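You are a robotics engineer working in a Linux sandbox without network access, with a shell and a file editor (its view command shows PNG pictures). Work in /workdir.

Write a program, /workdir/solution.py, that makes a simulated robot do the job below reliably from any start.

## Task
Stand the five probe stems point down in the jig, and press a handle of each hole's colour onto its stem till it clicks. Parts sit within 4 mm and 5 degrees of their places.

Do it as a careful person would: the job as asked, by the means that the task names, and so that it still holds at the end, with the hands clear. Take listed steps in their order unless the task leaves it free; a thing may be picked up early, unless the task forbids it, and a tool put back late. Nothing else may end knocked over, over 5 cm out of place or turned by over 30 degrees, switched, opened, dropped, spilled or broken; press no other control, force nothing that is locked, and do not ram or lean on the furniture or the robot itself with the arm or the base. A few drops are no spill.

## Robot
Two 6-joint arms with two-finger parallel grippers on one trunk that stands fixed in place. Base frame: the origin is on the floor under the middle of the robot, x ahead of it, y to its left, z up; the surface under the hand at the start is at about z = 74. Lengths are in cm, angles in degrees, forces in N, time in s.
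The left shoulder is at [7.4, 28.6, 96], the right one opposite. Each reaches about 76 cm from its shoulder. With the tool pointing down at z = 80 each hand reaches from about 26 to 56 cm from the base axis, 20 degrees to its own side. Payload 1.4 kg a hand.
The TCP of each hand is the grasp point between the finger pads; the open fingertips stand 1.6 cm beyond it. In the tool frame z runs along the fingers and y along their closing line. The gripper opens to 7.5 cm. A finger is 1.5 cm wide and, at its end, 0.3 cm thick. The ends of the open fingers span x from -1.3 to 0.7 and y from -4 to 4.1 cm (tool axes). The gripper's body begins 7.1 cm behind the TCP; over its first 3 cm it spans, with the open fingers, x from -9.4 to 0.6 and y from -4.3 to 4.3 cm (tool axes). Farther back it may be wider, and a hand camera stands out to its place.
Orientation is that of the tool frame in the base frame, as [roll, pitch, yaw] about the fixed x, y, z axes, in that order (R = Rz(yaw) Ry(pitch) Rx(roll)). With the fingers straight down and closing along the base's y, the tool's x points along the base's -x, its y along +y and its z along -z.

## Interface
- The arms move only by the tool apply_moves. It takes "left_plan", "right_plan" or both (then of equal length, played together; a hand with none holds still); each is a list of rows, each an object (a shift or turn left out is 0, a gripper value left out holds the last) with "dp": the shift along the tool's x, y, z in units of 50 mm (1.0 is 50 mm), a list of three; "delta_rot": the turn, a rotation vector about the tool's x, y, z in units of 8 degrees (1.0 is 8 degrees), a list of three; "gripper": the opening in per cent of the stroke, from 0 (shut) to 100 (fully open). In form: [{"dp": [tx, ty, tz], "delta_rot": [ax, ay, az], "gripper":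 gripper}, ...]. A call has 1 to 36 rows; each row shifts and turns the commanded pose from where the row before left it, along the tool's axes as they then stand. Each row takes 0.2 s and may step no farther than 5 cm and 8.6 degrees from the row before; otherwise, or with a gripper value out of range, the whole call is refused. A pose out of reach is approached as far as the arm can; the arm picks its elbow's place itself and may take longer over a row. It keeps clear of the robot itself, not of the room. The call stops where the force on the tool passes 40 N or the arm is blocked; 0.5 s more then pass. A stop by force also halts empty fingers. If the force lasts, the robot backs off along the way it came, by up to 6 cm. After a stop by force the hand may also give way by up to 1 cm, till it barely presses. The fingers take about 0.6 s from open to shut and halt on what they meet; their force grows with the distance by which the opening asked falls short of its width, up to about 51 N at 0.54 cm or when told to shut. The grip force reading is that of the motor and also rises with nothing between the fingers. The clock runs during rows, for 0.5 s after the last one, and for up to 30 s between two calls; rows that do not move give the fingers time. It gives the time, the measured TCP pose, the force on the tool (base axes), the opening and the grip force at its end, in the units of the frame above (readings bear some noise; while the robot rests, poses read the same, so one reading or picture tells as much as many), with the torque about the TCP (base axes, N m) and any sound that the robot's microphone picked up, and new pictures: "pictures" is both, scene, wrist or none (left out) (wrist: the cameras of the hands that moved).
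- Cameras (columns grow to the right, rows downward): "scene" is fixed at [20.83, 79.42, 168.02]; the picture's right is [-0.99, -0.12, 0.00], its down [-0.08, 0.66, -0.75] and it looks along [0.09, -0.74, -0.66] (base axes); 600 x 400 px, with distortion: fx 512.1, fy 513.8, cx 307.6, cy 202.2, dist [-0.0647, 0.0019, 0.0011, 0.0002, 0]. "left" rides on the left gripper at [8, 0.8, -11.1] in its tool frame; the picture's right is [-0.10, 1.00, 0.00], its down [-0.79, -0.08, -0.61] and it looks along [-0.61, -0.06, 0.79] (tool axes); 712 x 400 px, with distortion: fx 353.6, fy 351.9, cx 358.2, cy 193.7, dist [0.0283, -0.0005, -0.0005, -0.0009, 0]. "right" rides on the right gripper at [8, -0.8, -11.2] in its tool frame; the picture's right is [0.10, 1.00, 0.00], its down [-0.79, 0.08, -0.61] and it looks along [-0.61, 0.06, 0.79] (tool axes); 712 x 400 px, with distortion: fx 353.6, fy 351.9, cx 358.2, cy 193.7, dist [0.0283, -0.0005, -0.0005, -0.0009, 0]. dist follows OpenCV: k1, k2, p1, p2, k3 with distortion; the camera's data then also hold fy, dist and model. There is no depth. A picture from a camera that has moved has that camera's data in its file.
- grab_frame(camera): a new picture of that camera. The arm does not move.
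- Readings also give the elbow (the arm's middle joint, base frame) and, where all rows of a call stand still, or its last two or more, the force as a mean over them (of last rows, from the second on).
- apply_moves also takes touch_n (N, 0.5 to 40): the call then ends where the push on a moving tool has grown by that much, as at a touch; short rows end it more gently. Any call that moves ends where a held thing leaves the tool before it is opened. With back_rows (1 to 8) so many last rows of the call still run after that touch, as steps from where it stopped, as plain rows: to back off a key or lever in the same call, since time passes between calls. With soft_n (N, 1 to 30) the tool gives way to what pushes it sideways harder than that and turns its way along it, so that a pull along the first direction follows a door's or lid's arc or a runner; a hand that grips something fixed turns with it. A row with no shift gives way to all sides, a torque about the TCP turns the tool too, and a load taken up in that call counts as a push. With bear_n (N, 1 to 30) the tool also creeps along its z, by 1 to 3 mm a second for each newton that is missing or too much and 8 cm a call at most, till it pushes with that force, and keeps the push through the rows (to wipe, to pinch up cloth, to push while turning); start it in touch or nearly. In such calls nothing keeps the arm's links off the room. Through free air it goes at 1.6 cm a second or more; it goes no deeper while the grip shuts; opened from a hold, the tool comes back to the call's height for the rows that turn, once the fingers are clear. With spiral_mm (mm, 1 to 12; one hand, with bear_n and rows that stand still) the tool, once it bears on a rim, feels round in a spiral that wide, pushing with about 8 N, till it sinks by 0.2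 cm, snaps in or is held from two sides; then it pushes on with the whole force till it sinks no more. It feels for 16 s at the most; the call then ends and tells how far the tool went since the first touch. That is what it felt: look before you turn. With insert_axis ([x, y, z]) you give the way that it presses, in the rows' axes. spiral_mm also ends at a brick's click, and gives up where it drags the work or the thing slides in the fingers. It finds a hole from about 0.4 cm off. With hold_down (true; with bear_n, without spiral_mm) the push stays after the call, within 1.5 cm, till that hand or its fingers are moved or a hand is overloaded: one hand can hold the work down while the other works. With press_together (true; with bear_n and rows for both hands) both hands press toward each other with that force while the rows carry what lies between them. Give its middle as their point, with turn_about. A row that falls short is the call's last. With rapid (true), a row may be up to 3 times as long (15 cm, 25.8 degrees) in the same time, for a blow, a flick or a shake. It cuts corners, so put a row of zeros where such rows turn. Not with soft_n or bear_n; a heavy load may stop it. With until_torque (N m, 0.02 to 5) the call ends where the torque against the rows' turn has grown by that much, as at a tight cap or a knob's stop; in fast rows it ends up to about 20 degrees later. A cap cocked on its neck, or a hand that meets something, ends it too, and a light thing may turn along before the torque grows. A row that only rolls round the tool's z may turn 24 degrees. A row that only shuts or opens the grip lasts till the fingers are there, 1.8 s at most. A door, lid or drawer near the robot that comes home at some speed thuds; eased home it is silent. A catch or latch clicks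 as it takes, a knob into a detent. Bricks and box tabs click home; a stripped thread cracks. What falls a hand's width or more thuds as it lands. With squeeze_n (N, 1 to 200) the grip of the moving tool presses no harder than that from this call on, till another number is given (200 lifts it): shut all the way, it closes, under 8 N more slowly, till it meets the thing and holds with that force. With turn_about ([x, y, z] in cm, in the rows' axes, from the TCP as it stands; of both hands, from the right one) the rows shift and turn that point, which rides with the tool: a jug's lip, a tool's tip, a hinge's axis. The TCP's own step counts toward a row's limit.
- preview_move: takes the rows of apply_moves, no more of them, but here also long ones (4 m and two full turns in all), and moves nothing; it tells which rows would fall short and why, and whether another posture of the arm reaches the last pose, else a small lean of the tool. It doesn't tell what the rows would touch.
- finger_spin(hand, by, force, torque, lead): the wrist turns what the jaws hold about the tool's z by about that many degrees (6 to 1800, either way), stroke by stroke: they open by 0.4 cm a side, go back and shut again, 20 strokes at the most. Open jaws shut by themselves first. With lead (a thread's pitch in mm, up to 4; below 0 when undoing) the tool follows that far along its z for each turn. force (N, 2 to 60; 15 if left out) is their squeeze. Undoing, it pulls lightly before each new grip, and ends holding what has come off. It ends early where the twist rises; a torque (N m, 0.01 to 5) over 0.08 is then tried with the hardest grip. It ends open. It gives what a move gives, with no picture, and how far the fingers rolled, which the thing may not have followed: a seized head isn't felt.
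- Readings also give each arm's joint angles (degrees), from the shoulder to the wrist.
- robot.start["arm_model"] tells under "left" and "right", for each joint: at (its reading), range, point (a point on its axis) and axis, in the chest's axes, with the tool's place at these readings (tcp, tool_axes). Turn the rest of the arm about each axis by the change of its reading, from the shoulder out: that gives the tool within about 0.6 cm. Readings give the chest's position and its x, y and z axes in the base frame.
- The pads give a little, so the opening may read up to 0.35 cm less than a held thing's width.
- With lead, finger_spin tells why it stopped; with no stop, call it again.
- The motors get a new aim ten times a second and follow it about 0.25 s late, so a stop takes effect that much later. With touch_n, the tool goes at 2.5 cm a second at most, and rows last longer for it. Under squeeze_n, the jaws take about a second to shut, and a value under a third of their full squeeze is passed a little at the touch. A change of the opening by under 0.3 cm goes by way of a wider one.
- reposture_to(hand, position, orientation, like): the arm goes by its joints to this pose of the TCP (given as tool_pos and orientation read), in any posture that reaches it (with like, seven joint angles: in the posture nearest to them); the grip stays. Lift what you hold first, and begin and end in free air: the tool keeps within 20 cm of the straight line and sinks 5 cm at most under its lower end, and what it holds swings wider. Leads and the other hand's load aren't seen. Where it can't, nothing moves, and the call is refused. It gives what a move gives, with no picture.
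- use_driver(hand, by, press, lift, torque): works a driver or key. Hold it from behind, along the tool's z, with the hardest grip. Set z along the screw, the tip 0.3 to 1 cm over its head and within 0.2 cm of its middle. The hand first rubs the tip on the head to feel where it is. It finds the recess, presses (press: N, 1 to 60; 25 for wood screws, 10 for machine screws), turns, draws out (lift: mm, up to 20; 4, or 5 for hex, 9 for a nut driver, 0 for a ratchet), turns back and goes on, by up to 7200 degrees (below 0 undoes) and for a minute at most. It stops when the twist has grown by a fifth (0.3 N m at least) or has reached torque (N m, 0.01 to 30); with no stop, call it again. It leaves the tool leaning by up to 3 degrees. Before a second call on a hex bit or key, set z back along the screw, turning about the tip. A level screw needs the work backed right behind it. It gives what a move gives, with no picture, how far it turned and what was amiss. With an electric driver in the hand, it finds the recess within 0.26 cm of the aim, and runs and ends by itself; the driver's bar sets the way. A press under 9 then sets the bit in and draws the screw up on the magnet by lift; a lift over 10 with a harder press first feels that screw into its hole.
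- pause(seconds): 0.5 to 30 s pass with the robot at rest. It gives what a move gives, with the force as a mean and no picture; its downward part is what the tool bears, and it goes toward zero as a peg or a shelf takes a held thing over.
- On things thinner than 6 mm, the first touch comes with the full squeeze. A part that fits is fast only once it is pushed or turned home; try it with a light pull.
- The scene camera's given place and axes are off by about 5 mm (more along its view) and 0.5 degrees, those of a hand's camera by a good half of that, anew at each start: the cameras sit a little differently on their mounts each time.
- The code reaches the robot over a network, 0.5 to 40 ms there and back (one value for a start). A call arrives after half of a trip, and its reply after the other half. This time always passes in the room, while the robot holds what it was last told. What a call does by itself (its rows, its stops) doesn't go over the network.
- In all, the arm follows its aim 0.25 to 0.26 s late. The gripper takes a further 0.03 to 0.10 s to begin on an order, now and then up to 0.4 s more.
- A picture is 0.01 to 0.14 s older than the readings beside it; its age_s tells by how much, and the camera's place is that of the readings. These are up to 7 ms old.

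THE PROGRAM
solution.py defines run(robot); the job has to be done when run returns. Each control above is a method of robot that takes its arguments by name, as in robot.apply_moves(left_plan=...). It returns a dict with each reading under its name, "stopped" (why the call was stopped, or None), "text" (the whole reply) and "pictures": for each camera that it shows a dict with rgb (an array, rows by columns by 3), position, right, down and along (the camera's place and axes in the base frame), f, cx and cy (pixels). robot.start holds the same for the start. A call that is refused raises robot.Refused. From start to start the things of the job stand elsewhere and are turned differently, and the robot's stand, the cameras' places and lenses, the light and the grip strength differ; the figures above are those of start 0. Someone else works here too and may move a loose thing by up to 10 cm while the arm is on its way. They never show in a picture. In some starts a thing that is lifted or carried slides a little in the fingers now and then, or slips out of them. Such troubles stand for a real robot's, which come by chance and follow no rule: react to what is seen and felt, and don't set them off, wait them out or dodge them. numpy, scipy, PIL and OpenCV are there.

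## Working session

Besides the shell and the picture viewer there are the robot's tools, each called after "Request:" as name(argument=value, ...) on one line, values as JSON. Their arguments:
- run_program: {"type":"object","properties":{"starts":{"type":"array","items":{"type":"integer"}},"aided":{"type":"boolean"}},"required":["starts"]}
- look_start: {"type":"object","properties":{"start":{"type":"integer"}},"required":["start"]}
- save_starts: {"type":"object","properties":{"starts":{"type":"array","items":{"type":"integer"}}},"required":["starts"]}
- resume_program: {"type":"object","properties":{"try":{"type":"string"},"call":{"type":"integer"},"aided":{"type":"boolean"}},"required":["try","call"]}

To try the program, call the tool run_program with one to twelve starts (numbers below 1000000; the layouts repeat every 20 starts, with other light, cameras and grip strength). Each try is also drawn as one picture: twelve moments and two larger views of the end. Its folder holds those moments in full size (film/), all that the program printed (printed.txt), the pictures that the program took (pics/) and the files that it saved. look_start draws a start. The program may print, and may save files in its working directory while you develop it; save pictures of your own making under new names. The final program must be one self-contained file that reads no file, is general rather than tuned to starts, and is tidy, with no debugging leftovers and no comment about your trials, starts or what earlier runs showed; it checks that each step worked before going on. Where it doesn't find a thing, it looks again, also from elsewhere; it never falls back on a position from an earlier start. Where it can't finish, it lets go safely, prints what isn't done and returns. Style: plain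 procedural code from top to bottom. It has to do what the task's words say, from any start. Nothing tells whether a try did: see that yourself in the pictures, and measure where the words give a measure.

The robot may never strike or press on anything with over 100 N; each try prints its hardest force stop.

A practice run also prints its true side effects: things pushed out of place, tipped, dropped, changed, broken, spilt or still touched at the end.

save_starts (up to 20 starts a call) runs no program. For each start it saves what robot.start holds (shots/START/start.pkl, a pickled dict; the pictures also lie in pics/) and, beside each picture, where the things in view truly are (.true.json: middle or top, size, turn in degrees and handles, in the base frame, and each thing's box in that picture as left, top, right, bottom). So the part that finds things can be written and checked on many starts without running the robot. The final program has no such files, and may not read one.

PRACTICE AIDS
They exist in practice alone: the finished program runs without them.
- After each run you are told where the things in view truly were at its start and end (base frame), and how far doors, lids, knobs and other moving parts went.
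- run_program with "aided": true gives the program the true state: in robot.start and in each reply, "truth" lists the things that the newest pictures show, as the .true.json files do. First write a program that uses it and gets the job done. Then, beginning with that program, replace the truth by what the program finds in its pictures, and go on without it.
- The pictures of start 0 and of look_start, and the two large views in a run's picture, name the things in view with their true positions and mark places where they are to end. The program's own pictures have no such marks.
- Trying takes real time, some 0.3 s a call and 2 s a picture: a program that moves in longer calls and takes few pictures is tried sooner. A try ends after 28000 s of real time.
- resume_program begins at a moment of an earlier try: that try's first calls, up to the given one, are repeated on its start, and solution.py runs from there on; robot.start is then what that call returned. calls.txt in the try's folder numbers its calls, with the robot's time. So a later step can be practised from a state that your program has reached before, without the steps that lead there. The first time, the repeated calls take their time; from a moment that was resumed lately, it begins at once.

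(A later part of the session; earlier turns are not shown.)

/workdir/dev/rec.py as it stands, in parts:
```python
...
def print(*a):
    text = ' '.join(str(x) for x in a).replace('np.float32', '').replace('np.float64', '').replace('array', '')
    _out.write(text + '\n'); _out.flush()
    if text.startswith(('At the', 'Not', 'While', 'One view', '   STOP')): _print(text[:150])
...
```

Request:
run_program(starts=[512317,8139,62255,730001,19342,845,290114,4476,57778,123460,9907,681211])

```text
start 512317: the program ran to its end; ended at 835 s after 514 calls; force stops 0; side effects: none; picture: runs/045_start512317/film.png
truly, at the start (base frame, cm): probe stem middle [33.3, -33.1, 76.6], turned 112.0 degrees; probe stem middle [36.7, -31.9, 76.6], turned 112.0 degrees; probe stem middle [40.1, -30.8, 76.6], turned 112.0 degrees; probe stem middle [43.3, -29.1, 76.6], turned 112.0 degrees; probe stem middle [46.7, -27.9, 76.6], turned 112.0 degrees; red handle middle [42.2, -1.7, 75.7], turned 80.0 degrees; yellow handle middle [35.0, -1.2, 75.7], turned 80.0 degrees; green handle middle [45.8, -2.0, 75.7], turned 80.0 degrees; blue handle middle [31.4, -1.0, 75.7], turned 80.0 degrees; black handle middle [38.6, -1.5, 75.7], turned 80.0 degrees; stem rest middle [40.0, -30.6, 75.4], turned -68.0 degrees; red hose plug middle [30.2, 9.9, 74.7], turned 90.0 degrees; handle board middle [38.6, -1.5, 74.5], turned -94.0 degrees; blue hose plug middle [38.8, 9.9, 74.7], turned 90.0 degrees; yellow hose plug middle [34.5, 13.9, 74.7], turned 90.0 degrees; green hose plug middle [43.1, 13.9, 74.7], turned 90.0 degrees
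truly, at the end (base frame, cm): probe stem middle [53.1, -19.9, 84.9], turned -167.0 degrees; probe stem middle [52.9, -24.6, 84.9], turned -158.0 degrees; probe stem middle [53.0, -10.3, 84.9], turned -165.0 degrees; probe stem middle [52.9, -15.0, 84.9], turned -170.0 degrees; probe stem middle [53.1, -5.5, 84.9], turned -164.0 degrees; red handle middle [53.2, -5.7, 95.7], turned -150.0 degrees; yellow handle middle [53.1, -10.3, 95.7], turned 93.0 degrees; green handle middle [52.7, -15.0, 95.7], turned -161.0 degrees; blue handle middle [53.3, -20.0, 95.7], turned 168.0 degrees; black handle middle [52.7, -24.7, 95.7], turned -152.0 degrees; stem rest middle [39.6, -30.7, 75.4], turned -68.0 degrees; yellow hose plug middle [34.5, 13.9, 74.7], turned 90.0 degrees; red hose plug middle [30.2, 9.9, 74.7], turned 90.0 degrees; blue hose plug middle [38.8, 9.9, 74.7], turned 90.0 degrees; green hose plug middle [43.1, 13.9, 74.7], turned 90.0 degrees; handle board middle [39.2, -1.7, 74.5], turned -90.0 degrees
At the yellow hole: the part slipped out of the right hand.
All five probes stand in the jig, and each handle has clicked.

start 8139: the program ran to its end; ended at 818 s after 494 calls; force stops 0; side effects: none; picture: runs/045_start8139/film.png
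truly, at the start (base frame, cm): probe stem middle [32.3, -31.5, 76.6], turned 104.0 degrees; probe stem middle [35.8, -30.8, 76.6], turned 104.0 degrees; probe stem middle [39.4, -30.2, 76.6], turned 104.0 degrees; probe stem middle [42.8, -28.9, 76.6], turned 104.0 degrees; probe stem middle [46.3, -28.3, 76.6], turned 104.0 degrees; red handle middle [41.0, -3.9, 75.7], turned 90.0 degrees; yellow handle middle [33.8, -4.7, 75.7], turned 90.0 degrees; green handle middle [44.6, -3.5, 75.7], turned 90.0 degrees; blue handle middle [30.3, -5.1, 75.7], turned 90.0 degrees; black handle middle [37.4, -4.3, 75.7], turned 90.0 degrees; stem rest middle [39.3, -30.0, 75.4], turned -76.0 degrees; yellow hose plug middle [34.5, 13.9, 74.7], turned 90.0 degrees; green hose plug middle [43.1, 13.9, 74.7], turned 90.0 degrees; red hose plug middle [30.2, 9.9, 74.7], turned 90.0 degrees; blue hose plug middle [38.8, 9.9, 74.7], turned 90.0 degrees; handle board middle [37.4, -4.3, 74.5], turned -83.0 degrees
truly, at the end (base frame, cm): probe stem middle [53.0, -19.9, 84.9], turned -169.0 degrees; probe stem middle [52.9, -24.7, 84.9], turned -158.0 degrees; probe stem middle [53.1, -15.1, 84.9], turned -166.0 degrees; probe stem middle [52.9, -10.2, 84.9], turned -170.0 degrees; probe stem middle [52.9, -5.5, 84.9], turned -154.0 degrees; red handle middle [52.8, -5.7, 95.7], turned -158.0 degrees; yellow handle middle [52.7, -10.2, 95.7], turned -175.0 degrees; green handle middle [53.2, -15.2, 95.7], turned -156.0 degrees; blue handle middle [53.0, -20.0, 95.7], turned -171.0 degrees; black handle middle [52.7, -24.8, 95.7], turned -64.0 degrees; stem rest middle [38.9, -30.0, 75.4], turned -77.0 degrees; yellow hose plug middle [34.5, 13.9, 74.7], turned 90.0 degrees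; red hose plug middle [30.2, 9.9, 74.7], turned 90.0 degrees; blue hose plug middle [38.8, 9.9, 74.7], turned 90.0 degrees; green hose plug middle [43.1, 13.9, 74.7], turned 90.0 degrees; handle board middle [36.8, -4.5, 74.5], turned -80.0 degrees
At the black hole: the part slipped out of the right hand.
All five probes stand in the jig, and each handle has clicked.

start 62255: the program ran to its end; ended at 758 s after 479 calls; force stops 0; side effects: none; picture: runs/045_start62255/film.png
truly, at the start (base frame, cm): probe stem middle [24.7, -18.3, 76.6], turned 89.0 degrees; probe stem middle [28.3, -18.5, 76.6], turned 89.0 degrees; probe stem middle [31.9, -18.8, 76.6], turned 89.0 degrees; probe stem middle [35.5, -18.5, 76.6], turned 89.0 degrees; probe stem middle [39.1, -18.8, 76.6], turned 89.0 degrees; red handle middle [36.3, 9.3, 75.7], turned 116.0 degrees; yellow handle middle [30.3, 5.4, 75.7], turned 116.0 degrees; green handle middle [39.4, 11.2, 75.7], turned 116.0 degrees; blue handle middle [27.2, 3.5, 75.7], turned 116.0 degrees; black handle middle [33.3, 7.3, 75.7], turned 116.0 degrees; stem rest middle [31.9, -18.6, 75.4], turned -91.0 degrees; handle board middle [33.3, 7.3, 74.5], turned -58.0 degrees; red hose plug middle [25.2, 19.9, 74.7], turned 90.0 degrees; blue hose plug middle [33.8, 19.9, 74.7], turned 90.0 degrees; yellow hose plug middle [29.5, 23.9, 74.7], turned 90.0 degrees; green hose plug middle [38.1, 23.9, 74.7], turned 90.0 degrees
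truly, at the end (base frame, cm): probe stem middle [47.9, -9.9, 84.9], turned -167.0 degrees; probe stem middle [47.9, -14.6, 84.9], turned -158.0 degrees; probe stem middle [47.9, -5.1, 84.9], turned -168.0 degrees; probe stem middle [47.9, 4.6, 84.9], turned -168.0 degrees; probe stem middle [47.9, -0.3, 84.9], turned -163.0 degrees; red handle middle [47.7, 4.6, 95.7], turned -147.0 degrees; yellow handle middle [47.8, -0.5, 95.7], turned -175.0 degrees; green handle middle [47.7, -5.2, 95.7], turned -148.0 degrees; blue handle middle [47.8, -10.1, 95.7], turned -172.0 degrees; black handle middle [47.7, -14.6, 95.7], turned -155.0 degrees; yellow hose plug middle [29.5, 23.9, 74.7], turned 90.0 degrees; stem rest middle [31.1, -18.6, 75.4], turned -91.0 degrees; blue hose plug middle [33.8, 19.9, 74.7], turned 90.0 degrees; green hose plug middle [38.1, 23.9, 74.7], turned 90.0 degrees; handle board middle [33.0, 7.0, 74.5], turned -56.0 degrees
All five probes stand in the jig, and each handle has clicked.

start 730001: the program ran to its end; ended at 779 s after 484 calls; force stops 0; side effects: none; picture: runs/045_start730001/film.png
truly, at the start (base frame, cm): probe stem middle [27.8, -26.6, 76.6], turned 107.0 degrees; probe stem middle [31.3, -25.8, 76.6], turned 107.0 degrees; probe stem middle [34.8, -24.9, 76.6], turned 107.0 degrees; probe stem middle [38.2, -23.4, 76.6], turned 107.0 degrees; probe stem middle [41.6, -22.5, 76.6], turned 107.0 degrees; red handle middle [36.8, 4.2, 75.7], turned 76.0 degrees; yellow handle middle [29.7, 5.2, 75.7], turned 76.0 degrees; green handle middle [40.4, 3.7, 75.7], turned 76.0 degrees; blue handle middle [26.1, 5.7, 75.7], turned 76.0 degrees; black handle middle [33.2, 4.7, 75.7], turned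 76.0 degrees; stem rest middle [34.8, -24.7, 75.4], turned -73.0 degrees; handle board middle [33.2, 4.7, 74.5], turned -98.0 degrees; red hose plug middle [25.2, 14.9, 74.7], turned 90.0 degrees; blue hose plug middle [33.8, 14.9, 74.7], turned 90.0 degrees; yellow hose plug middle [29.5, 18.9, 74.7], turned 90.0 degrees; green hose plug middle [38.1, 18.9, 74.7], turned 90.0 degrees
truly, at the end (base frame, cm): probe stem middle [48.1, -14.9, 84.9], turned -168.0 degrees; probe stem middle [47.9, -19.8, 84.9], turned -156.0 degrees; probe stem middle [48.1, -10.0, 84.9], turned -166.0 degrees; probe stem middle [48.0, -5.3, 84.9], turned -170.0 degrees; probe stem middle [48.1, -0.5, 84.9], turned -161.0 degrees; red handle middle [48.1, -0.7, 95.7], turned -156.0 degrees; yellow handle middle [48.0, -5.5, 95.7], turned -173.0 degrees; green handle middle [48.3, -9.9, 95.7], turned -150.0 degrees; blue handle middle [48.3, -15.0, 95.7], turned -175.0 degrees; black handle middle [47.9, -20.0, 95.7], turned -150.0 degrees; yellow hose plug middle [29.5, 18.9, 74.7], turned 90.0 degrees; stem rest middle [34.8, -24.7, 75.4], turned -73.0 degrees; red hose plug middle [25.2, 14.9, 74.7], turned 90.0 degrees; blue hose plug middle [33.8, 14.9, 74.7], turned 90.0 degrees; green hose plug middle [38.1, 18.9, 74.7], turned 90.0 degrees; handle board middle [33.3, 5.0, 74.5], turned -95.0 degrees
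All five probes stand in the jig, and each handle has clicked.

start 19342: the program ran to its end; ended at 801 s after 512 calls; force stops 0; side effects: none; picture: runs/045_start19342/film.png
truly, at the start (base frame, cm): probe stem middle [28.9, -20.0, 76.6], turned 92.0 degrees; probe stem middle [32.5, -20.1, 76.6], turned 92.0 degrees; probe stem middle [36.1, -20.2, 76.6], turned 92.0 degrees; probe stem middle [39.7, -19.7, 76.6], turned 92.0 degrees; probe stem middle [43.3, -19.8, 76.6], turned 92.0 degrees; red handle middle [40.9, -2.1, 75.7], turned 80.0 degrees; yellow handle middle [33.7, -1.6, 75.7], turned 80.0 degrees; green handle middle [44.5, -2.4, 75.7], turned 80.0 degrees; blue handle middle [30.1, -1.4, 75.7], turned 80.0 degrees; black handle middle [37.3, -1.9, 75.7], turned 80.0 degrees; stem rest middle [36.1, -20.0, 75.4], turned -88.0 degrees; handle board middle [37.3, -1.9, 74.5], turned -94.0 degrees; red hose plug middle [30.2, 19.9, 74.7], turned 90.0 degrees; blue hose plug middle [38.8, 19.9, 74.7], turned 90.0 degrees; yellow hose plug middle [34.5, 23.9, 74.7], turned 90.0 degrees; green hose plug middle [43.1, 23.9, 74.7], turned 90.0 degrees
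truly, at the end (base frame, cm): probe stem middle [52.9, 4.5, 84.9], turned -164.0 degrees; probe stem middle [52.9, -14.5, 84.9], turned -158.0 degrees; probe stem middle [52.9, -9.9, 84.9], turned -162.0 degrees; probe stem middle [52.9, -5.0, 84.9], turned -165.0 degrees; probe stem middle [53.0, -0.1, 84.9], turned -163.0 degrees; red handle middle [52.7, 4.4, 95.7], turned -152.0 degrees; yellow handle middle [52.9, 0.1, 95.7], turned -169.0 degrees; green handle middle [52.7, -4.9, 95.7], turned -152.0 degrees; blue handle middle [52.7, -10.0, 95.7], turned -171.0 degrees; black handle middle [52.8, -14.4, 95.7], turned -158.0 degrees; red hose plug middle [30.2, 19.9, 74.7], turned 90.0 degrees; yellow hose plug middle [34.5, 23.9, 74.7], turned 90.0 degrees; stem rest middle [35.8, -20.1, 75.4], turned -89.0 degrees; blue hose plug middle [38.8, 19.9, 74.7], turned 90.0 degrees; handle board middle [38.0, -2.0, 74.5], turned -93.0 degrees
All five probes stand in the jig, and each handle has clicked.

start 845: the program ran to its end; ended at 849 s after 527 calls; force stops 0; side effects: none; picture: runs/045_start845/film.png
truly, at the start (base frame, cm): probe stem middle [25.8, -10.9, 76.6], turned 86.0 degrees; probe stem middle [29.4, -11.3, 76.6], turned 86.0 degrees; probe stem middle [33.0, -11.7, 76.6], turned 86.0 degrees; probe stem middle [36.6, -11.6, 76.6], turned 86.0 degrees; probe stem middle [40.2, -12.0, 76.6], turned 86.0 degrees; red handle middle [36.8, 7.8, 75.7], turned 78.0 degrees; yellow handle middle [29.6, 8.6, 75.7], turned 78.0 degrees; green handle middle [40.4, 7.5, 75.7], turned 78.0 degrees; blue handle middle [26.0, 9.0, 75.7], turned 78.0 degrees; black handle middle [33.2, 8.2, 75.7], turned 78.0 degrees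; handle board middle [33.2, 8.2, 74.5], turned -96.0 degrees; stem rest middle [33.0, -11.5, 75.4], turned -94.0 degrees; red hose plug middle [25.2, 24.9, 74.7], turned 90.0 degrees; blue hose plug middle [33.8, 24.9, 74.7], turned 90.0 degrees; yellow hose plug middle [29.5, 28.9, 74.7], turned 90.0 degrees; green hose plug middle [38.1, 28.9, 74.7], turned 90.0 degrees
truly, at the end (base frame, cm): probe stem middle [47.9, -4.9, 84.9], turned -168.0 degrees; probe stem middle [47.9, -9.7, 84.9], turned -159.0 degrees; probe stem middle [48.1, -0.1, 84.9], turned -167.0 degrees; probe stem middle [47.9, 9.6, 84.9], turned -168.0 degrees; probe stem middle [47.9, 4.8, 84.9], turned -150.0 degrees; red handle middle [47.7, 9.7, 95.7], turned 158.0 degrees; yellow handle middle [47.7, 4.8, 95.7], turned -178.0 degrees; green handle middle [48.3, -0.2, 95.7], turned -148.0 degrees; blue handle middle [47.7, -5.0, 95.7], turned 171.0 degrees; black handle middle [47.8, -9.9, 95.7], turned -158.0 degrees; red hose plug middle [25.2, 24.9, 74.7], turned 90.0 degrees; yellow hose plug middle [29.5, 28.9, 74.7], turned 90.0 degrees; blue hose plug middle [33.8, 24.9, 74.7], turned 90.0 degrees; green hose plug middle [38.1, 28.9, 74.7], turned 90.0 degrees; stem rest middle [32.6, -11.6, 75.4], turned -94.0 degrees; handle board middle [32.9, 8.4, 74.5], turned -91.0 degrees
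All five probes stand in the jig, and each handle has clicked.

start 290114: the program ran to its end; ended at 1232 s after 718 calls; force stops 0; side effects: none; picture: runs/045_start290114/film.png
truly, at the start (base frame, cm): probe stem middle [27.3, -20.6, 76.6], turned 119.0 degrees; probe stem middle [30.6, -19.0, 76.6], turned 119.0 degrees; probe stem middle [33.8, -17.4, 76.6], turned 119.0 degrees; probe stem middle [36.7, -15.3, 76.6], turned 119.0 degrees; probe stem middle [40.0, -13.7, 76.6], turned 119.0 degrees; red handle middle [35.4, 10.1, 75.7], turned 85.0 degrees; yellow handle middle [28.2, 9.9, 75.7], turned 85.0 degrees; green handle middle [39.0, 10.1, 75.7], turned 85.0 degrees; blue handle middle [24.6, 9.8, 75.7], turned 85.0 degrees; black handle middle [31.8, 10.0, 75.7], turned 85.0 degrees; stem rest middle [33.7, -17.2, 75.4], turned -61.0 degrees; handle board middle [31.8, 10.0, 74.5], turned -89.0 degrees; red hose plug middle [25.2, 24.9, 74.7], turned 90.0 degrees; blue hose plug middle [33.8, 24.9, 74.7], turned 90.0 degrees; yellow hose plug middle [29.5, 28.9, 74.7], turned 90.0 degrees; green hose plug middle [38.1, 28.9, 74.7], turned 90.0 degrees
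truly, at the end (base frame, cm): probe stem middle [48.2, 0.0, 84.9], turned -150.0 degrees; probe stem middle [48.1, -9.6, 84.9], turned -110.0 degrees; probe stem middle [48.2, 4.8, 84.9], turned -149.0 degrees; probe stem middle [48.0, 9.4, 84.9], turned -162.0 degrees; probe stem middle [47.9, -4.9, 84.9], turned -165.0 degrees; red handle middle [48.0, 9.3, 95.7], turned 160.0 degrees; yellow handle middle [48.4, 4.8, 95.7], turned -121.0 degrees; green handle middle [48.4, 0.0, 95.7], turned -122.0 degrees; blue handle middle [47.7, -5.1, 95.7], turned -178.0 degrees; black handle middle [48.3, -9.6, 95.7], turned -145.0 degrees; red hose plug middle [25.2, 24.9, 74.7], turned 90.0 degrees; yellow hose plug middle [29.5, 28.9, 74.7], turned 90.0 degrees; blue hose plug middle [33.8, 24.9, 74.7], turned 90.0 degrees; green hose plug middle [38.1, 28.9, 74.7], turned 90.0 degrees; stem rest middle [33.3, -17.5, 75.4], turned -61.0 degrees; handle board middle [32.4, 9.4, 74.5], turned -94.0 degrees
At the yellow hole: the part slipped out of the right hand.
At the yellow hole: the yellow handle does not find its seat.
At the blue hole: the part slipped out of the right hand.
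While clearing the right arm: the right arm does not get where it is sent.
While clearing the right arm: the right arm cannot go on.
While clearing the right arm: the right hand cannot draw back.
At the blue hole: the blue handle does not find its seat.
All five probes stand in the jig, and each handle has clicked.

start 4476: the program ran to its end; ended at 772 s after 486 calls; force stops 0; side effects: none; picture: runs/045_start4476/film.png
truly, at the start (base frame, cm): probe stem middle [31.2, -12.2, 76.6], turned 90.0 degrees; probe stem middle [34.8, -12.4, 76.6], turned 90.0 degrees; probe stem middle [38.4, -12.6, 76.6], turned 90.0 degrees; probe stem middle [42.0, -12.2, 76.6], turned 90.0 degrees; probe stem middle [45.6, -12.4, 76.6], turned 90.0 degrees; red handle middle [42.0, 5.5, 75.7], turned 68.0 degrees; yellow handle middle [35.1, 7.5, 75.7], turned 68.0 degrees; green handle middle [45.5, 4.5, 75.7], turned 68.0 degrees; blue handle middle [31.6, 8.5, 75.7], turned 68.0 degrees; black handle middle [38.5, 6.5, 75.7], turned 68.0 degrees; stem rest middle [38.4, -12.4, 75.4], turned -90.0 degrees; handle board middle [38.5, 6.5, 74.5], turned -106.0 degrees; red hose plug middle [30.2, 19.9, 74.7], turned 90.0 degrees; blue hose plug middle [38.8, 19.9, 74.7], turned 90.0 degrees; yellow hose plug middle [34.5, 23.9, 74.7], turned 90.0 degrees; green hose plug middle [43.1, 23.9, 74.7], turned 90.0 degrees
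truly, at the end (base frame, cm): probe stem middle [52.9, -14.7, 84.9], turned -160.0 degrees; probe stem middle [53.0, -9.8, 84.9], turned -166.0 degrees; probe stem middle [52.9, -5.2, 84.9], turned -167.0 degrees; probe stem middle [53.0, 4.4, 84.9], turned -167.0 degrees; probe stem middle [53.0, -0.2, 84.9], turned -160.0 degrees; red handle middle [53.0, 4.3, 95.7], turned 170.0 degrees; yellow handle middle [53.0, -0.2, 95.7], turned 168.0 degrees; green handle middle [52.8, -5.3, 95.7], turned 159.0 degrees; blue handle middle [53.0, -9.8, 95.7], turned -175.0 degrees; black handle middle [52.7, -14.8, 95.7], turned 160.0 degrees; red hose plug middle [30.2, 19.9, 74.7], turned 90.0 degrees; yellow hose plug middle [34.5, 23.9, 74.7], turned 90.0 degrees; blue hose plug middle [38.8, 19.9, 74.7], turned 90.0 degrees; green hose plug middle [43.1, 23.9, 74.7], turned 90.0 degrees; stem rest middle [38.3, -12.4, 75.4], turned -90.0 degrees; handle board middle [38.8, 6.4, 74.5], turned -103.0 degrees
All five probes stand in the jig, and each handle has clicked.

start 57778: the program ran to its end; ended at 780 s after 481 calls; force stops 0; side effects: none; picture: runs/045_start57778/film.png
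truly, at the start (base frame, cm): probe stem middle [32.7, -6.9, 76.6], turned 90.0 degrees; probe stem middle [36.3, -7.1, 76.6], turned 90.0 degrees; probe stem middle [39.9, -7.3, 76.6], turned 90.0 degrees; probe stem middle [43.5, -6.9, 76.6], turned 90.0 degrees; probe stem middle [47.1, -7.1, 76.6], turned 90.0 degrees; red handle middle [42.0, 14.3, 75.7], turned 98.0 degrees; yellow handle middle [35.0, 12.6, 75.7], turned 98.0 degrees; green handle middle [45.5, 15.2, 75.7], turned 98.0 degrees; blue handle middle [31.5, 11.7, 75.7], turned 98.0 degrees; black handle middle [38.5, 13.5, 75.7], turned 98.0 degrees; handle board middle [38.5, 13.5, 74.5], turned -76.0 degrees; stem rest middle [39.9, -7.1, 75.4], turned -90.0 degrees; red hose plug middle [30.2, 29.9, 74.7], turned 90.0 degrees; blue hose plug middle [38.8, 29.9, 74.7], turned 90.0 degrees; yellow hose plug middle [34.5, 33.9, 74.7], turned 90.0 degrees; green hose plug middle [43.1, 33.9, 74.7], turned 90.0 degrees
truly, at the end (base frame, cm): probe stem middle [52.9, -4.5, 84.9], turned -150.0 degrees; probe stem middle [52.9, 0.1, 84.9], turned -168.0 degrees; probe stem middle [53.1, 14.5, 84.9], turned -165.0 degrees; probe stem middle [52.9, 9.7, 84.9], turned -161.0 degrees; probe stem middle [52.9, 5.0, 84.9], turned -146.0 degrees; red handle middle [53.3, 14.4, 95.7], turned 150.0 degrees; yellow handle middle [52.7, 9.5, 95.7], turned -173.0 degrees; green handle middle [52.7, 5.0, 95.7], turned 163.0 degrees; blue handle middle [52.8, 0.0, 95.7], turned -175.0 degrees; black handle middle [52.8, -4.4, 95.7], turned -139.0 degrees; red hose plug middle [30.2, 29.9, 74.7], turned 90.0 degrees; blue hose plug middle [38.8, 29.9, 74.7], turned 90.0 degrees; green hose plug middle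 [43.1, 33.9, 74.7], turned 90.0 degrees; handle board middle [38.4, 13.3, 74.5], turned -74.0 degrees; stem rest middle [39.9, -7.1, 75.4], turned -91.0 degrees
All five probes stand in the jig, and each handle has clicked.

start 123460: the program ran to its end; ended at 771 s after 485 calls; force stops 0; side effects: none; picture: runs/045_start123460/film.png
truly, at the start (base frame, cm): probe stem middle [23.5, -21.4, 76.6], turned 90.0 degrees; probe stem middle [27.1, -21.6, 76.6], turned 90.0 degrees; probe stem middle [30.7, -21.8, 76.6], turned 90.0 degrees; probe stem middle [34.3, -21.4, 76.6], turned 90.0 degrees; probe stem middle [37.9, -21.6, 76.6], turned 90.0 degrees; red handle middle [36.0, 5.2, 75.7], turned 102.0 degrees; yellow handle middle [29.2, 2.9, 75.7], turned 102.0 degrees; green handle middle [39.4, 6.4, 75.7], turned 102.0 degrees; blue handle middle [25.8, 1.8, 75.7], turned 102.0 degrees; black handle middle [32.6, 4.1, 75.7], turned 102.0 degrees; handle board middle [32.6, 4.1, 74.5], turned -71.0 degrees; stem rest middle [30.7, -21.6, 75.4], turned -90.0 degrees; red hose plug middle [25.2, 14.9, 74.7], turned 90.0 degrees; blue hose plug middle [33.8, 14.9, 74.7], turned 90.0 degrees; yellow hose plug middle [29.5, 18.9, 74.7], turned 90.0 degrees; green hose plug middle [38.1, 18.9, 74.7], turned 90.0 degrees
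truly, at the end (base frame, cm): probe stem middle [47.9, -10.0, 84.9], turned -170.0 degrees; probe stem middle [47.9, -19.6, 84.9], turned -156.0 degrees; probe stem middle [47.9, -14.8, 84.9], turned -163.0 degrees; probe stem middle [47.9, -0.4, 84.9], turned -167.0 degrees; probe stem middle [47.9, -5.2, 84.9], turned -167.0 degrees; red handle middle [47.8, -0.4, 95.7], turned -159.0 degrees; yellow handle middle [47.7, -5.2, 95.7], turned -177.0 degrees; green handle middle [47.7, -9.9, 95.7], turned -142.0 degrees; blue handle middle [47.7, -14.9, 95.7], turned -178.0 degrees; black handle middle [47.8, -19.6, 95.7], turned -136.0 degrees; stem rest middle [30.5, -21.7, 75.4], turned -90.0 degrees; yellow hose plug middle [29.5, 18.9, 74.7], turned 90.0 degrees; blue hose plug middle [33.8, 14.9, 74.7], turned 90.0 degrees; green hose plug middle [38.1, 18.9, 74.7], turned 90.0 degrees; handle board middle [32.8, 4.0, 74.5], turned -69.0 degrees
All five probes stand in the jig, and each handle has clicked.

start 9907: the program ran to its end; ended at 789 s after 490 calls; force stops 0; side effects: none; picture: runs/045_start9907/film.png
truly, at the start (base frame, cm): probe stem middle [30.1, -22.6, 76.6], turned 99.0 degrees; probe stem middle [33.7, -22.2, 76.6], turned 99.0 degrees; probe stem middle [37.3, -21.9, 76.6], turned 99.0 degrees; probe stem middle [40.8, -21.0, 76.6], turned 99.0 degrees; probe stem middle [44.3, -20.6, 76.6], turned 99.0 degrees; red handle middle [41.8, -1.2, 75.7], turned 65.0 degrees; yellow handle middle [34.9, 1.1, 75.7], turned 65.0 degrees; green handle middle [45.2, -2.3, 75.7], turned 65.0 degrees; blue handle middle [31.5, 2.2, 75.7], turned 65.0 degrees; black handle middle [38.3, -0.1, 75.7], turned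 65.0 degrees; stem rest middle [37.2, -21.7, 75.4], turned -81.0 degrees; yellow hose plug middle [34.5, 23.9, 74.7], turned 90.0 degrees; red hose plug middle [30.2, 19.9, 74.7], turned 90.0 degrees; green hose plug middle [43.1, 23.9, 74.7], turned 90.0 degrees; blue hose plug middle [38.8, 19.9, 74.7], turned 90.0 degrees; handle board middle [38.3, -0.1, 74.5], turned -108.0 degrees
truly, at the end (base frame, cm): probe stem middle [53.0, -10.0, 84.9], turned -166.0 degrees; probe stem middle [53.1, -14.5, 84.9], turned -166.0 degrees; probe stem middle [53.1, -5.1, 84.9], turned -166.0 degrees; probe stem middle [53.1, -0.3, 84.9], turned -166.0 degrees; probe stem middle [53.1, 4.5, 84.9], turned -166.0 degrees; red handle middle [53.3, 4.4, 95.7], turned 157.0 degrees; yellow handle middle [53.2, -0.5, 95.7], turned -180.0 degrees; green handle middle [53.3, -5.1, 95.7], turned -147.0 degrees; blue handle middle [52.9, -10.1, 95.7], turned 175.0 degrees; black handle middle [53.3, -14.4, 95.7], turned 157.0 degrees; yellow hose plug middle [34.5, 23.9, 74.7], turned 90.0 degrees; stem rest middle [36.8, -21.8, 75.4], turned -82.0 degrees; blue hose plug middle [38.8, 19.9, 74.7], turned 90.0 degrees; green hose plug middle [43.1, 23.9, 74.7], turned 90.0 degrees; handle board middle [39.2, -0.8, 74.5], turned -107.0 degrees
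All five probes stand in the jig, and each handle has clicked.

start 681211: the program ran to its end; ended at 778 s after 477 calls; force stops 0; side effects: none; picture: runs/045_start681211/film.png
truly, at the start (base frame, cm): probe stem middle [34.2, -16.1, 76.6], turned 118.0 degrees; probe stem middle [37.5, -14.6, 76.6], turned 118.0 degrees; probe stem middle [40.7, -13.1, 76.6], turned 118.0 degrees; probe stem middle [43.7, -11.0, 76.6], turned 118.0 degrees; probe stem middle [47.0, -9.5, 76.6], turned 118.0 degrees; red handle middle [42.4, 14.3, 75.7], turned 83.0 degrees; yellow handle middle [35.2, 14.5, 75.7], turned 83.0 degrees; green handle middle [46.0, 14.3, 75.7], turned 83.0 degrees; blue handle middle [31.6, 14.5, 75.7], turned 83.0 degrees; black handle middle [38.8, 14.4, 75.7], turned 83.0 degrees; handle board middle [38.8, 14.4, 74.5], turned -91.0 degrees; stem rest middle [40.7, -12.9, 75.4], turned -62.0 degrees; red hose plug middle [30.2, 29.9, 74.7], turned 90.0 degrees; blue hose plug middle [38.8, 29.9, 74.7], turned 90.0 degrees; yellow hose plug middle [34.5, 33.9, 74.7], turned 90.0 degrees; green hose plug middle [43.1, 33.9, 74.7], turned 90.0 degrees
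truly, at the end (base frame, cm): probe stem middle [52.9, -4.7, 84.9], turned -157.0 degrees; probe stem middle [52.9, 0.1, 84.9], turned -168.0 degrees; probe stem middle [53.1, 9.8, 84.9], turned -169.0 degrees; probe stem middle [53.1, 14.7, 84.9], turned -164.0 degrees; probe stem middle [52.9, 4.9, 84.9], turned -162.0 degrees; red handle middle [53.1, 14.8, 95.7], turned 169.0 degrees; yellow handle middle [53.2, 9.8, 95.7], turned 176.0 degrees; green handle middle [52.7, 4.8, 95.7], turned 160.0 degrees; blue handle middle [52.7, -0.1, 95.7], turned 175.0 degrees; black handle middle [52.7, -4.7, 95.7], turned 162.0 degrees; red hose plug middle [30.2, 29.9, 74.7], turned 90.0 degrees; yellow hose plug middle [34.5, 33.9, 74.7], turned 90.0 degrees; blue hose plug middle [38.8, 29.9, 74.7], turned 90.0 degrees; green hose plug middle [43.1, 33.9, 74.7], turned 90.0 degrees; handle board middle [38.7, 14.0, 74.5], turned -88.0 degrees; stem rest middle [40.4, -13.1, 75.4], turned -62.0 degrees
All five probes stand in the jig, and each handle has clicked.
```

```bash
cd /workdir; awk '{t=$2; if (t-p>7.5) print $0, t-p; p=t}' runs/045_start290114/calls.txt | tail -30; grep -n reposture runs/045_start290114/calls.txt; ls runs/045_start290114/pics | grep png | sort -n | tail -90 | tr '\n' ' '; ls runs/045_start290114/film
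```

```text
110 191.4 s apply_moves 8
194 330.0 s apply_moves 7.9
233 395.5 s apply_moves 8.7
269 455.7 s apply_moves 8.2
364 606.8 s apply_moves 7.6
576:576 957.4 s reposture_to
362_left.png 364_left.png 367_left.png 373_left.png 379_right.png 383_right.png 387_right.png 388_right.png 389_left.png 401_right.png 406_right.png 408_right.png 413_left.png 419_left.png 425_right.png 429_right.png 433_right.png 434_right.png 435_left.png 448_right.png 453_right.png 455_right.png 458_right.png 472_left.png 476_left.png 478_left.png 481_left.png 487_left.png 492_right.png 496_right.png 500_right.png 507_right.png 511_right.png 517_right.png 521_right.png 525_right.png 532_right.png 536_right.png 550_left.png 553_right.png 556_left.png 558_left.png 562_right.png 564_right.png 568_right.png 575_right.png 579_left.png 583_left.png 587_left.png 588_left.png 589_right.png 600_left.png 603_right.png 606_right.png 610_right.png 616_right.png 634_right.png 638_left.png 641_right.png 643_right.png 646_left.png 649_left.png 651_left.png 654_left.png 660_left.png 665_right.png 669_right.png 675_right.png 679_right.png 685_right.png 689_right.png 696_right.png 700_right.png 712_right.png 716_left.png 720_right.png 722_right.png 726_left.png 728_left.png 731_left.png 735_right.png 737_right.png 740_right.png 746_right.png 750_left.png 755_left.png 759_left.png 760_left.png 761_right.png 774_left.png 00_0s.png
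01_40s.png
02_83s.png
03_146s.png
04_206s.png
05_289s.png
06_410s.png
07_563s.png
08_746s.png
09_921s.png
10_1080s.png
11_1232s.png
```

View /workdir/runs/045_start290114/film.png

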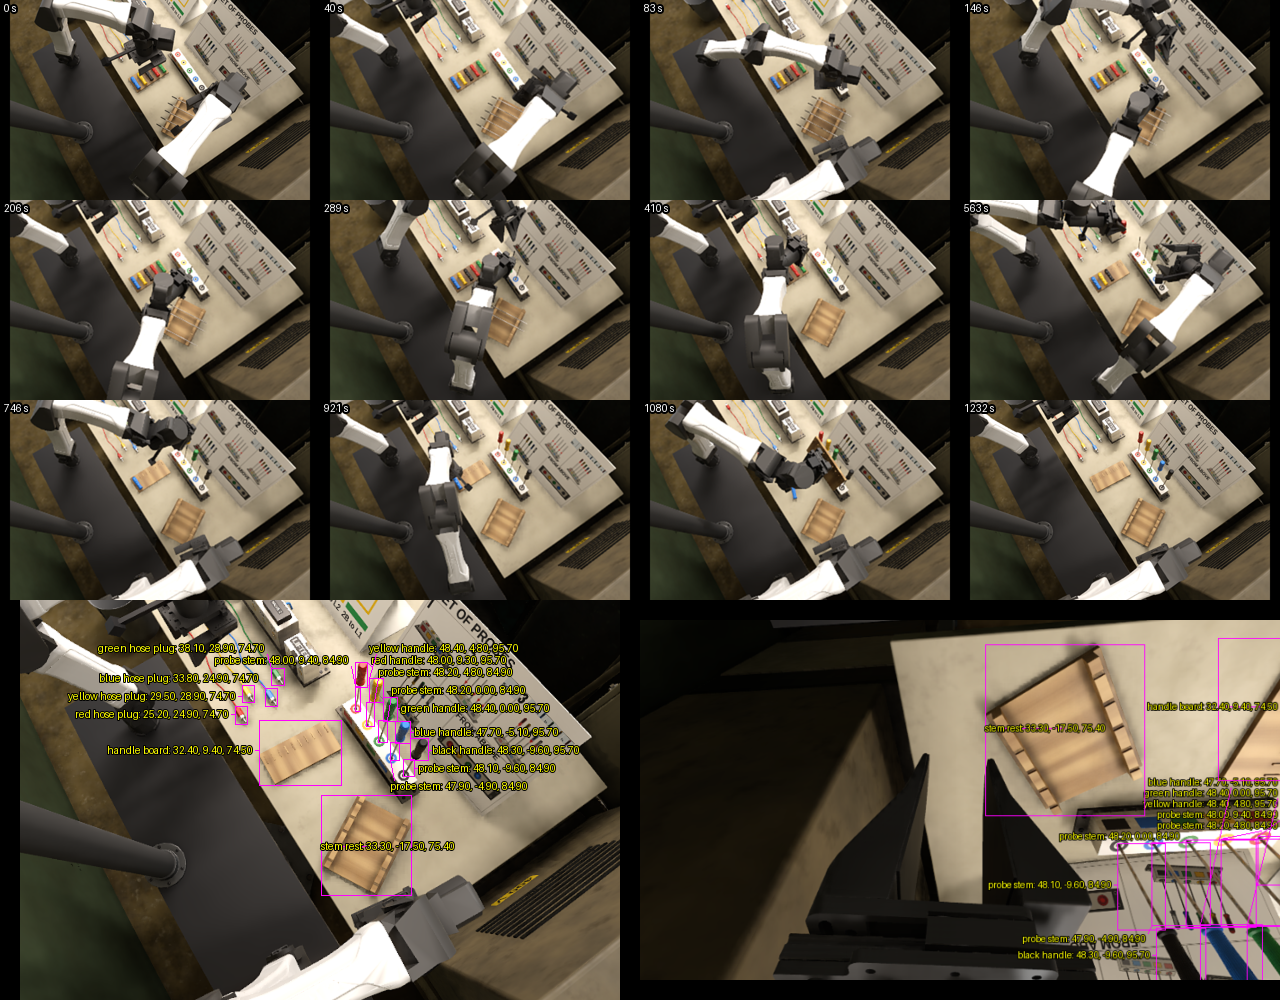

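```bash
cd /workdir && sed -n 540,590p runs/045_start290114/calls.txt | tr '\n' ';'; echo; grep -n grab_frame runs/045_start290114/calls.txt | wc -l; ls runs/045_start290114/pics/*.png | wc -l; python3 - <<'EOF'
import glob,os
c=[l.split() for l in open('/workdir/runs/045_start290114/calls.txt') if 'grab_frame' in l]
p=sorted(glob.glob('/workdir/runs/045_start290114/pics/*.png'),key=lambda f:int(os.path.basename(f).split('_')[0]))
p=[os.path.basename(f) for f in p if not os.path.basename(f).startswith('000')]
print([(a[0],a[1],b) for a,b in zip(c,p) if int(a[0])>425])
EOF
cat dev/sheet.py
```

```text
540 901.6 s apply_moves;541 902.7 s apply_moves;542 903.8 s apply_moves;543 905.0 s apply_moves;544 905.9 s apply_moves;545 907.4 s apply_moves;546 908.5 s apply_moves;547 910.2 s apply_moves;548 910.2 s grab_frame;549 914.1 s apply_moves;550 919.0 s apply_moves;551 919.0 s grab_frame;552 921.0 s apply_moves;553 921.0 s grab_frame;554 925.1 s apply_moves;555 926.4 s apply_moves;556 927.5 s apply_moves;557 927.5 s grab_frame;558 928.7 s apply_moves;559 929.6 s apply_moves;560 930.7 s apply_moves;561 932.0 s apply_moves;562 934.5 s apply_moves;563 934.5 s grab_frame;564 940.2 s apply_moves;565 941.3 s apply_moves;566 942.5 s apply_moves;567 943.8 s apply_moves;568 945.9 s apply_moves;569 950.4 s apply_moves;570 951.5 s apply_moves;571 952.6 s apply_moves;572 953.8 s apply_moves;573 954.9 s apply_moves;574 956.0 s apply_moves;575 956.7 s apply_moves;576 957.4 s reposture_to;577 958.4 s apply_moves;578 959.5 s apply_moves;579 960.8 s apply_moves;580 966.4 s apply_moves;581 966.4 s grab_frame;582 971.1 s apply_moves;583 977.7 s apply_moves;584 977.7 s grab_frame;585 982.8 s apply_moves;586 988.2 s apply_moves;587 988.2 s grab_frame;588 992.1 s apply_moves;589 992.1 s grab_frame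;590 997.0 s apply_moves;
172
175
[('428', '706.5', '476_left.png'), ('430', '708.1', '478_left.png'), ('433', '712.7', '481_left.png'), ('439', '720.1', '487_left.png'), ('444', '731.8', '492_right.png'), ('448', '736.0', '496_right.png'), ('452', '739.9', '500_right.png'), ('458', '754.0', '507_right.png'), ('462', '758.5', '511_right.png'), ('468', '772.0', '517_right.png'), ('472', '776.5', '521_right.png'), ('476', '780.1', '525_right.png'), ('482', '794.2', '532_right.png'), ('486', '798.4', '536_right.png'), ('499', '830.3', '550_left.png'), ('502', '840.5', '553_right.png'), ('505', '850.5', '556_left.png'), ('507', '854.1', '558_left.png'), ('511', '865.9', '562_right.png'), ('513', '867.2', '564_right.png'), ('517', '872.3', '568_right.png'), ('523', '879.3', '575_right.png'), ('527', '889.8', '579_left.png'), ('531', '893.6', '583_left.png'), ('535', '897.1', '587_left.png'), ('536', '897.4', '588_left.png'), ('537', '897.5', '589_right.png'), ('548', '910.2', '600_left.png'), ('551', '919.0', '603_right.png'), ('553', '921.0', '606_right.png'), ('557', '927.5', '610_right.png'), ('563', '934.5', '616_right.png'), ('581', '966.4', '634_right.png'), ('584', '977.7', '638_left.png'), ('587', '988.2', '641_right.png'), ('589', '992.1', '643_right.png'), ('592', '1000.3', '646_left.png'), ('595', '1007.2', '649_left.png'), ('597', '1008.7', '651_left.png'), ('600', '1013.4', '654_left.png'), ('606', '1020.6', '660_left.png'), ('610', '1031.4', '665_right.png'), ('614', '1036.6', '669_right.png'), ('620', '1049.2', '675_right.png'), ('624', '1053.8', '679_right.png'), ('630', '1067.3', '685_right.png'), ('634', '1071.9', '689_right.png'), ('640', '1085.7', '696_right.png'), ('644', '1090.3', '700_right.png'), ('656', '1119.4', '712_right.png'), ('660', '1131.3', '716_left.png'),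 ('663', '1141.7', '720_right.png'), ('665', '1145.5', '722_right.png'), ('669', '1156.0', '726_left.png'), ('671', '1157.5', '728_left.png'), ('674', '1164.7', '731_left.png'), ('678', '1175.3', '735_right.png'), ('680', '1176.8', '737_right.png'), ('683', '1181.6', '740_right.png'), ('689', '1188.8', '746_right.png'), ('693', '1199.2', '750_left.png'), ('697', '1203.6', '755_left.png'), ('701', '1207.8', '759_left.png'), ('702', '1208.1', '760_left.png'), ('703', '1208.2', '761_right.png'), ('716', '1223.5', '774_left.png')]
import sys,glob,cv2,numpy as np
run,cols,scale=sys.argv[1],int(sys.argv[2]),float(sys.argv[3]); ims=[]
for k in sys.argv[4:]:
    f=glob.glob('/workdir/runs/%s/pics/%03d_*.png'%(run,int(k)))[0]
    im=cv2.resize(cv2.imread(f),None,fx=scale,fy=scale,interpolation=cv2.INTER_AREA)
    cv2.putText(im,f.split('/')[-1][:-4],(4,16),0,0.55,(0,255,255),1); ims.append(im)
while len(ims)%cols: ims.append(0*ims[0])
cv2.imwrite('/workdir/v/a.png',np.vstack([np.hstack(ims[i:i+cols]) for i in range(0,len(ims),cols)]))
```

```bash
cd /workdir && python3 dev/sheet.py 045_start290114 3 0.66 492 496 500 507 511 517 521 525 532 536 603 606 610 616 634; cat > solution.py <<'EOF'
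def run(robot):
    for k, v in robot.start.items():
        if k not in ('pictures', 'arm_model', 'text'): print(k, v)
    print(robot.start['text'])
    robot.grab_frame(camera='scene'); robot.grab_frame(camera='right'); robot.grab_frame(camera='left')
EOF
```

```text
(no output)
```

View /workdir/v/a.png

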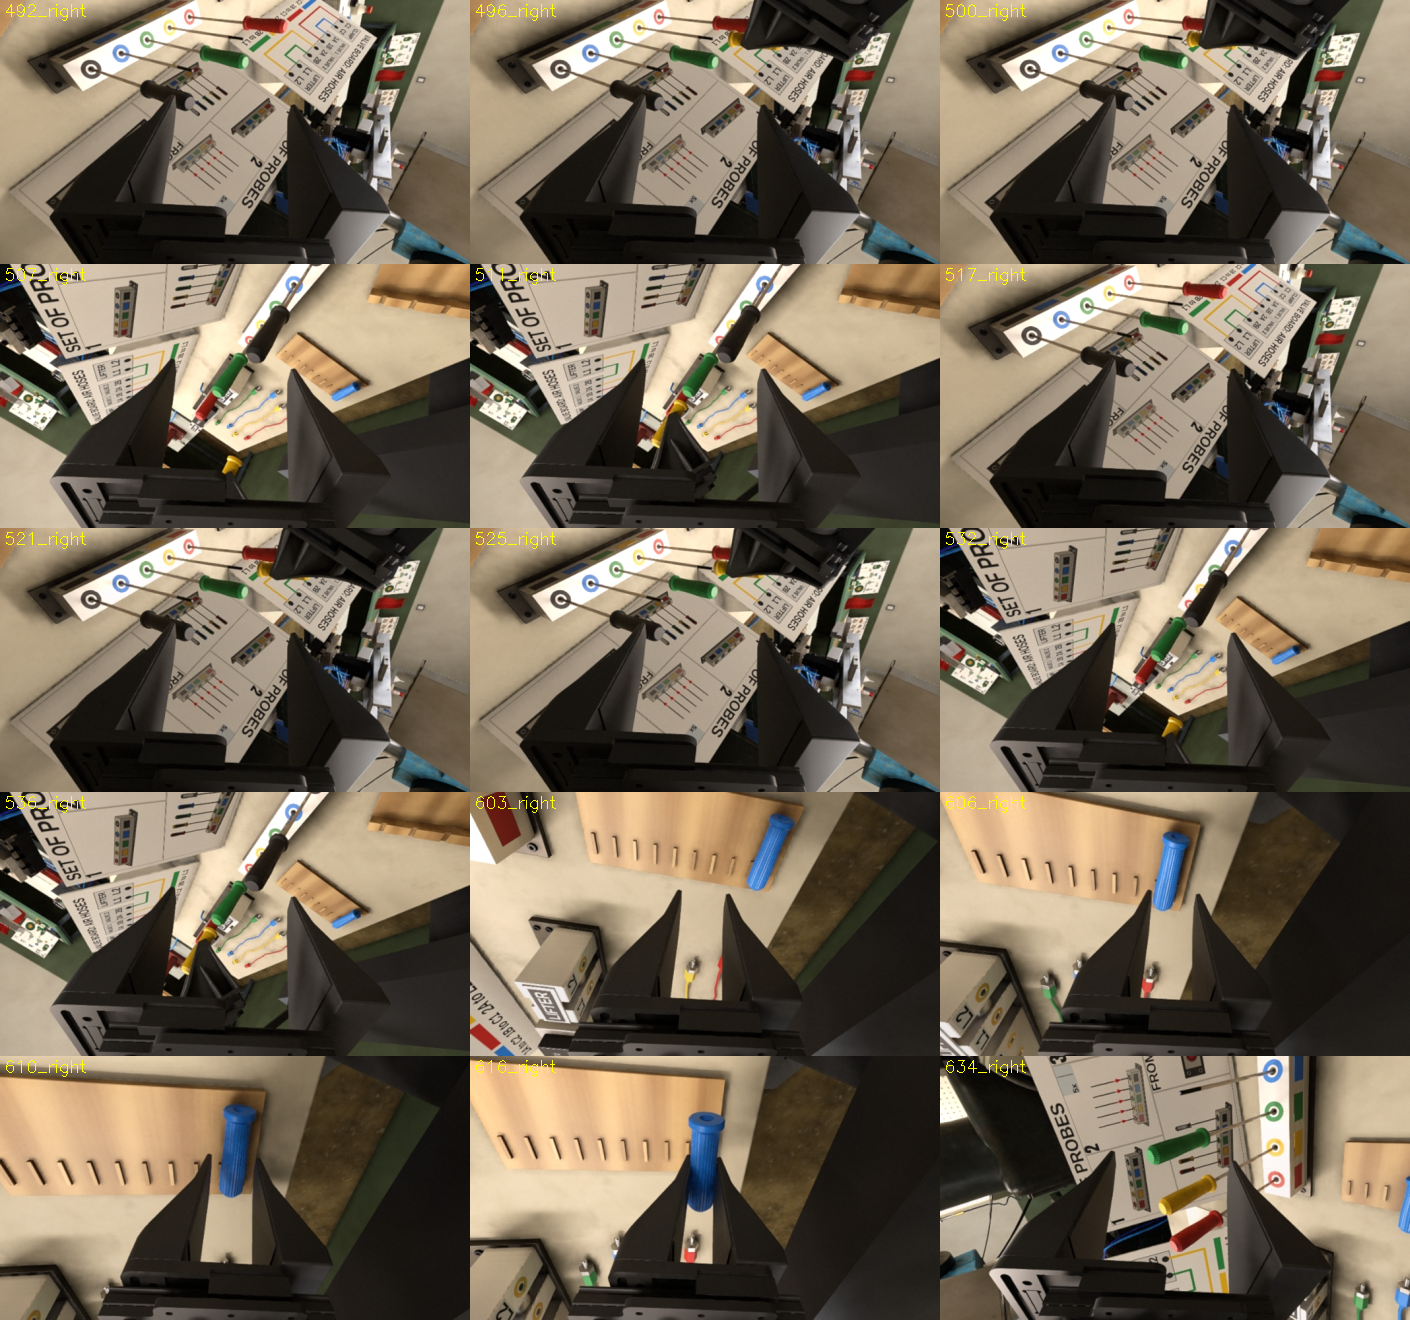

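Request:
resume_program(try="045_start290114", call=569)

```text
start 290114: the program ran to its end; ended at 950 s after 3 calls; force stops 0; side effects: none; picture: runs/046_start290114/film.png
truly, at the start (base frame, cm): probe stem middle [27.3, -20.6, 76.6], turned 119.0 degrees; probe stem middle [30.6, -19.0, 76.6], turned 119.0 degrees; probe stem middle [33.8, -17.4, 76.6], turned 119.0 degrees; probe stem middle [36.7, -15.3, 76.6], turned 119.0 degrees; probe stem middle [40.0, -13.7, 76.6], turned 119.0 degrees; red handle middle [35.4, 10.1, 75.7], turned 85.0 degrees; yellow handle middle [28.2, 9.9, 75.7], turned 85.0 degrees; green handle middle [39.0, 10.1, 75.7], turned 85.0 degrees; blue handle middle [24.6, 9.8, 75.7], turned 85.0 degrees; black handle middle [31.8, 10.0, 75.7], turned 85.0 degrees; stem rest middle [33.7, -17.2, 75.4], turned -61.0 degrees; handle board middle [31.8, 10.0, 74.5], turned -89.0 degrees; red hose plug middle [25.2, 24.9, 74.7], turned 90.0 degrees; blue hose plug middle [33.8, 24.9, 74.7], turned 90.0 degrees; yellow hose plug middle [29.5, 28.9, 74.7], turned 90.0 degrees; green hose plug middle [38.1, 28.9, 74.7], turned 90.0 degrees
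truly, at the end (base frame, cm): probe stem middle [48.1, -0.1, 84.9], turned -169.0 degrees; probe stem middle [47.9, -9.5, 84.9], turned -159.0 degrees; probe stem middle [48.1, 4.8, 84.9], turned -165.0 degrees; probe stem middle [48.0, 9.4, 84.9], turned -162.0 degrees; probe stem middle [47.9, -4.8, 84.9], turned -166.0 degrees; red handle middle [48.0, 9.3, 95.7], turned 160.0 degrees; yellow handle middle [48.3, 4.9, 95.7], turned -137.0 degrees; green handle middle [48.2, -0.2, 95.7], turned -141.0 degrees; blue handle middle [34.4, 12.0, 75.7], turned 0.0 degrees; black handle middle [47.8, -9.3, 95.7], turned 165.0 degrees; red hose plug middle [25.2, 24.9, 74.7], turned 90.0 degrees; yellow hose plug middle [29.5, 28.9, 74.7], turned 90.0 degrees; blue hose plug middle [33.8, 24.9, 74.7], turned 90.0 degrees; green hose plug middle [38.1, 28.9, 74.7], turned 90.0 degrees; stem rest middle [33.3, -17.5, 75.4], turned -61.0 degrees; handle board middle [32.5, 9.4, 74.5], turned -90.0 degrees
stopped None
t 950.4
left_tool_pos [21.15, 30.63, 99.58]
left_orientation [-179.0, 0.2, -175.6]
left_ft_force [0.1, -1.1, 0.1]
left_mean force [0.21, 0.07, -0.17]
left_ft_torque [0.0, 0.03, 0.01]
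left_finger_gap 7.48
left_grasp_force 0.0
left_joint angles [-3.6, -16.8, 0.0, 115.2, 81.4, 89.0, 0.8]
left_elbow [0.41, 29.6, 121.29]
right_tool_pos [22.35, -31.46, 101.57]
right_orientation [-176.0, -2.5, 179.0]
right_ft_force [3.4, 0.1, 2.8]
right_mean force [3.42, 0.45, 2.54]
right_ft_torque [-0.08, -0.05, 0.09]
right_finger_gap 2.59
right_grasp_force 0.1
right_joint angles [-1.0, -11.3, 0.0, 107.2, 86.6, 94.0, 0.0]
right_elbow [2.79, -29.89, 121.89]
right joints allow a turn about the tool's z of [50.0, -50.0]
chest position [0.0, -0.01, 95.99]
chest axes [[1.0, 0.0, 0.0], [0.0, 1.0, 0.0], [0.0, 0.0, 1.0]]
t: 950.4
left_tool_pos: [21.15, 30.63, 99.58]
left_orientation: [-179.0, 0.2, -175.6]
left_ft_force: [0.1, -1.1, 0.1]
left_mean force: [0.21, 0.07, -0.17]
left_ft_torque: [0.0, 0.03, 0.01]
left_finger_gap: 7.48
left_grasp_force: 0.0
left_joint angles: [-3.6, -16.8, 0.0, 115.2, 81.4, 89.0, 0.8]
left_elbow: [0.41, 29.6, 121.29]
right_tool_pos: [22.35, -31.46, 101.57]
right_orientation: [-176.0, -2.5, 179.0]
right_ft_force: [3.4, 0.1, 2.8]
right_mean force: [3.42, 0.45, 2.54]
right_ft_torque: [-0.08, -0.05, 0.09]
right_finger_gap: 2.59
right_grasp_force: 0.1
right_joint angles: [-1.0, -11.3, 0.0, 107.2, 86.6, 94.0, 0.0]
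right_elbow: [2.79, -29.89, 121.89]
right joints allow a turn about the tool's z of: [50.0, -50.0]
chest position: [0.0, -0.01, 95.99]
chest axes: [[1.0, 0.0, 0.0], [0.0, 1.0, 0.0], [0.0, 0.0, 1.0]]
```

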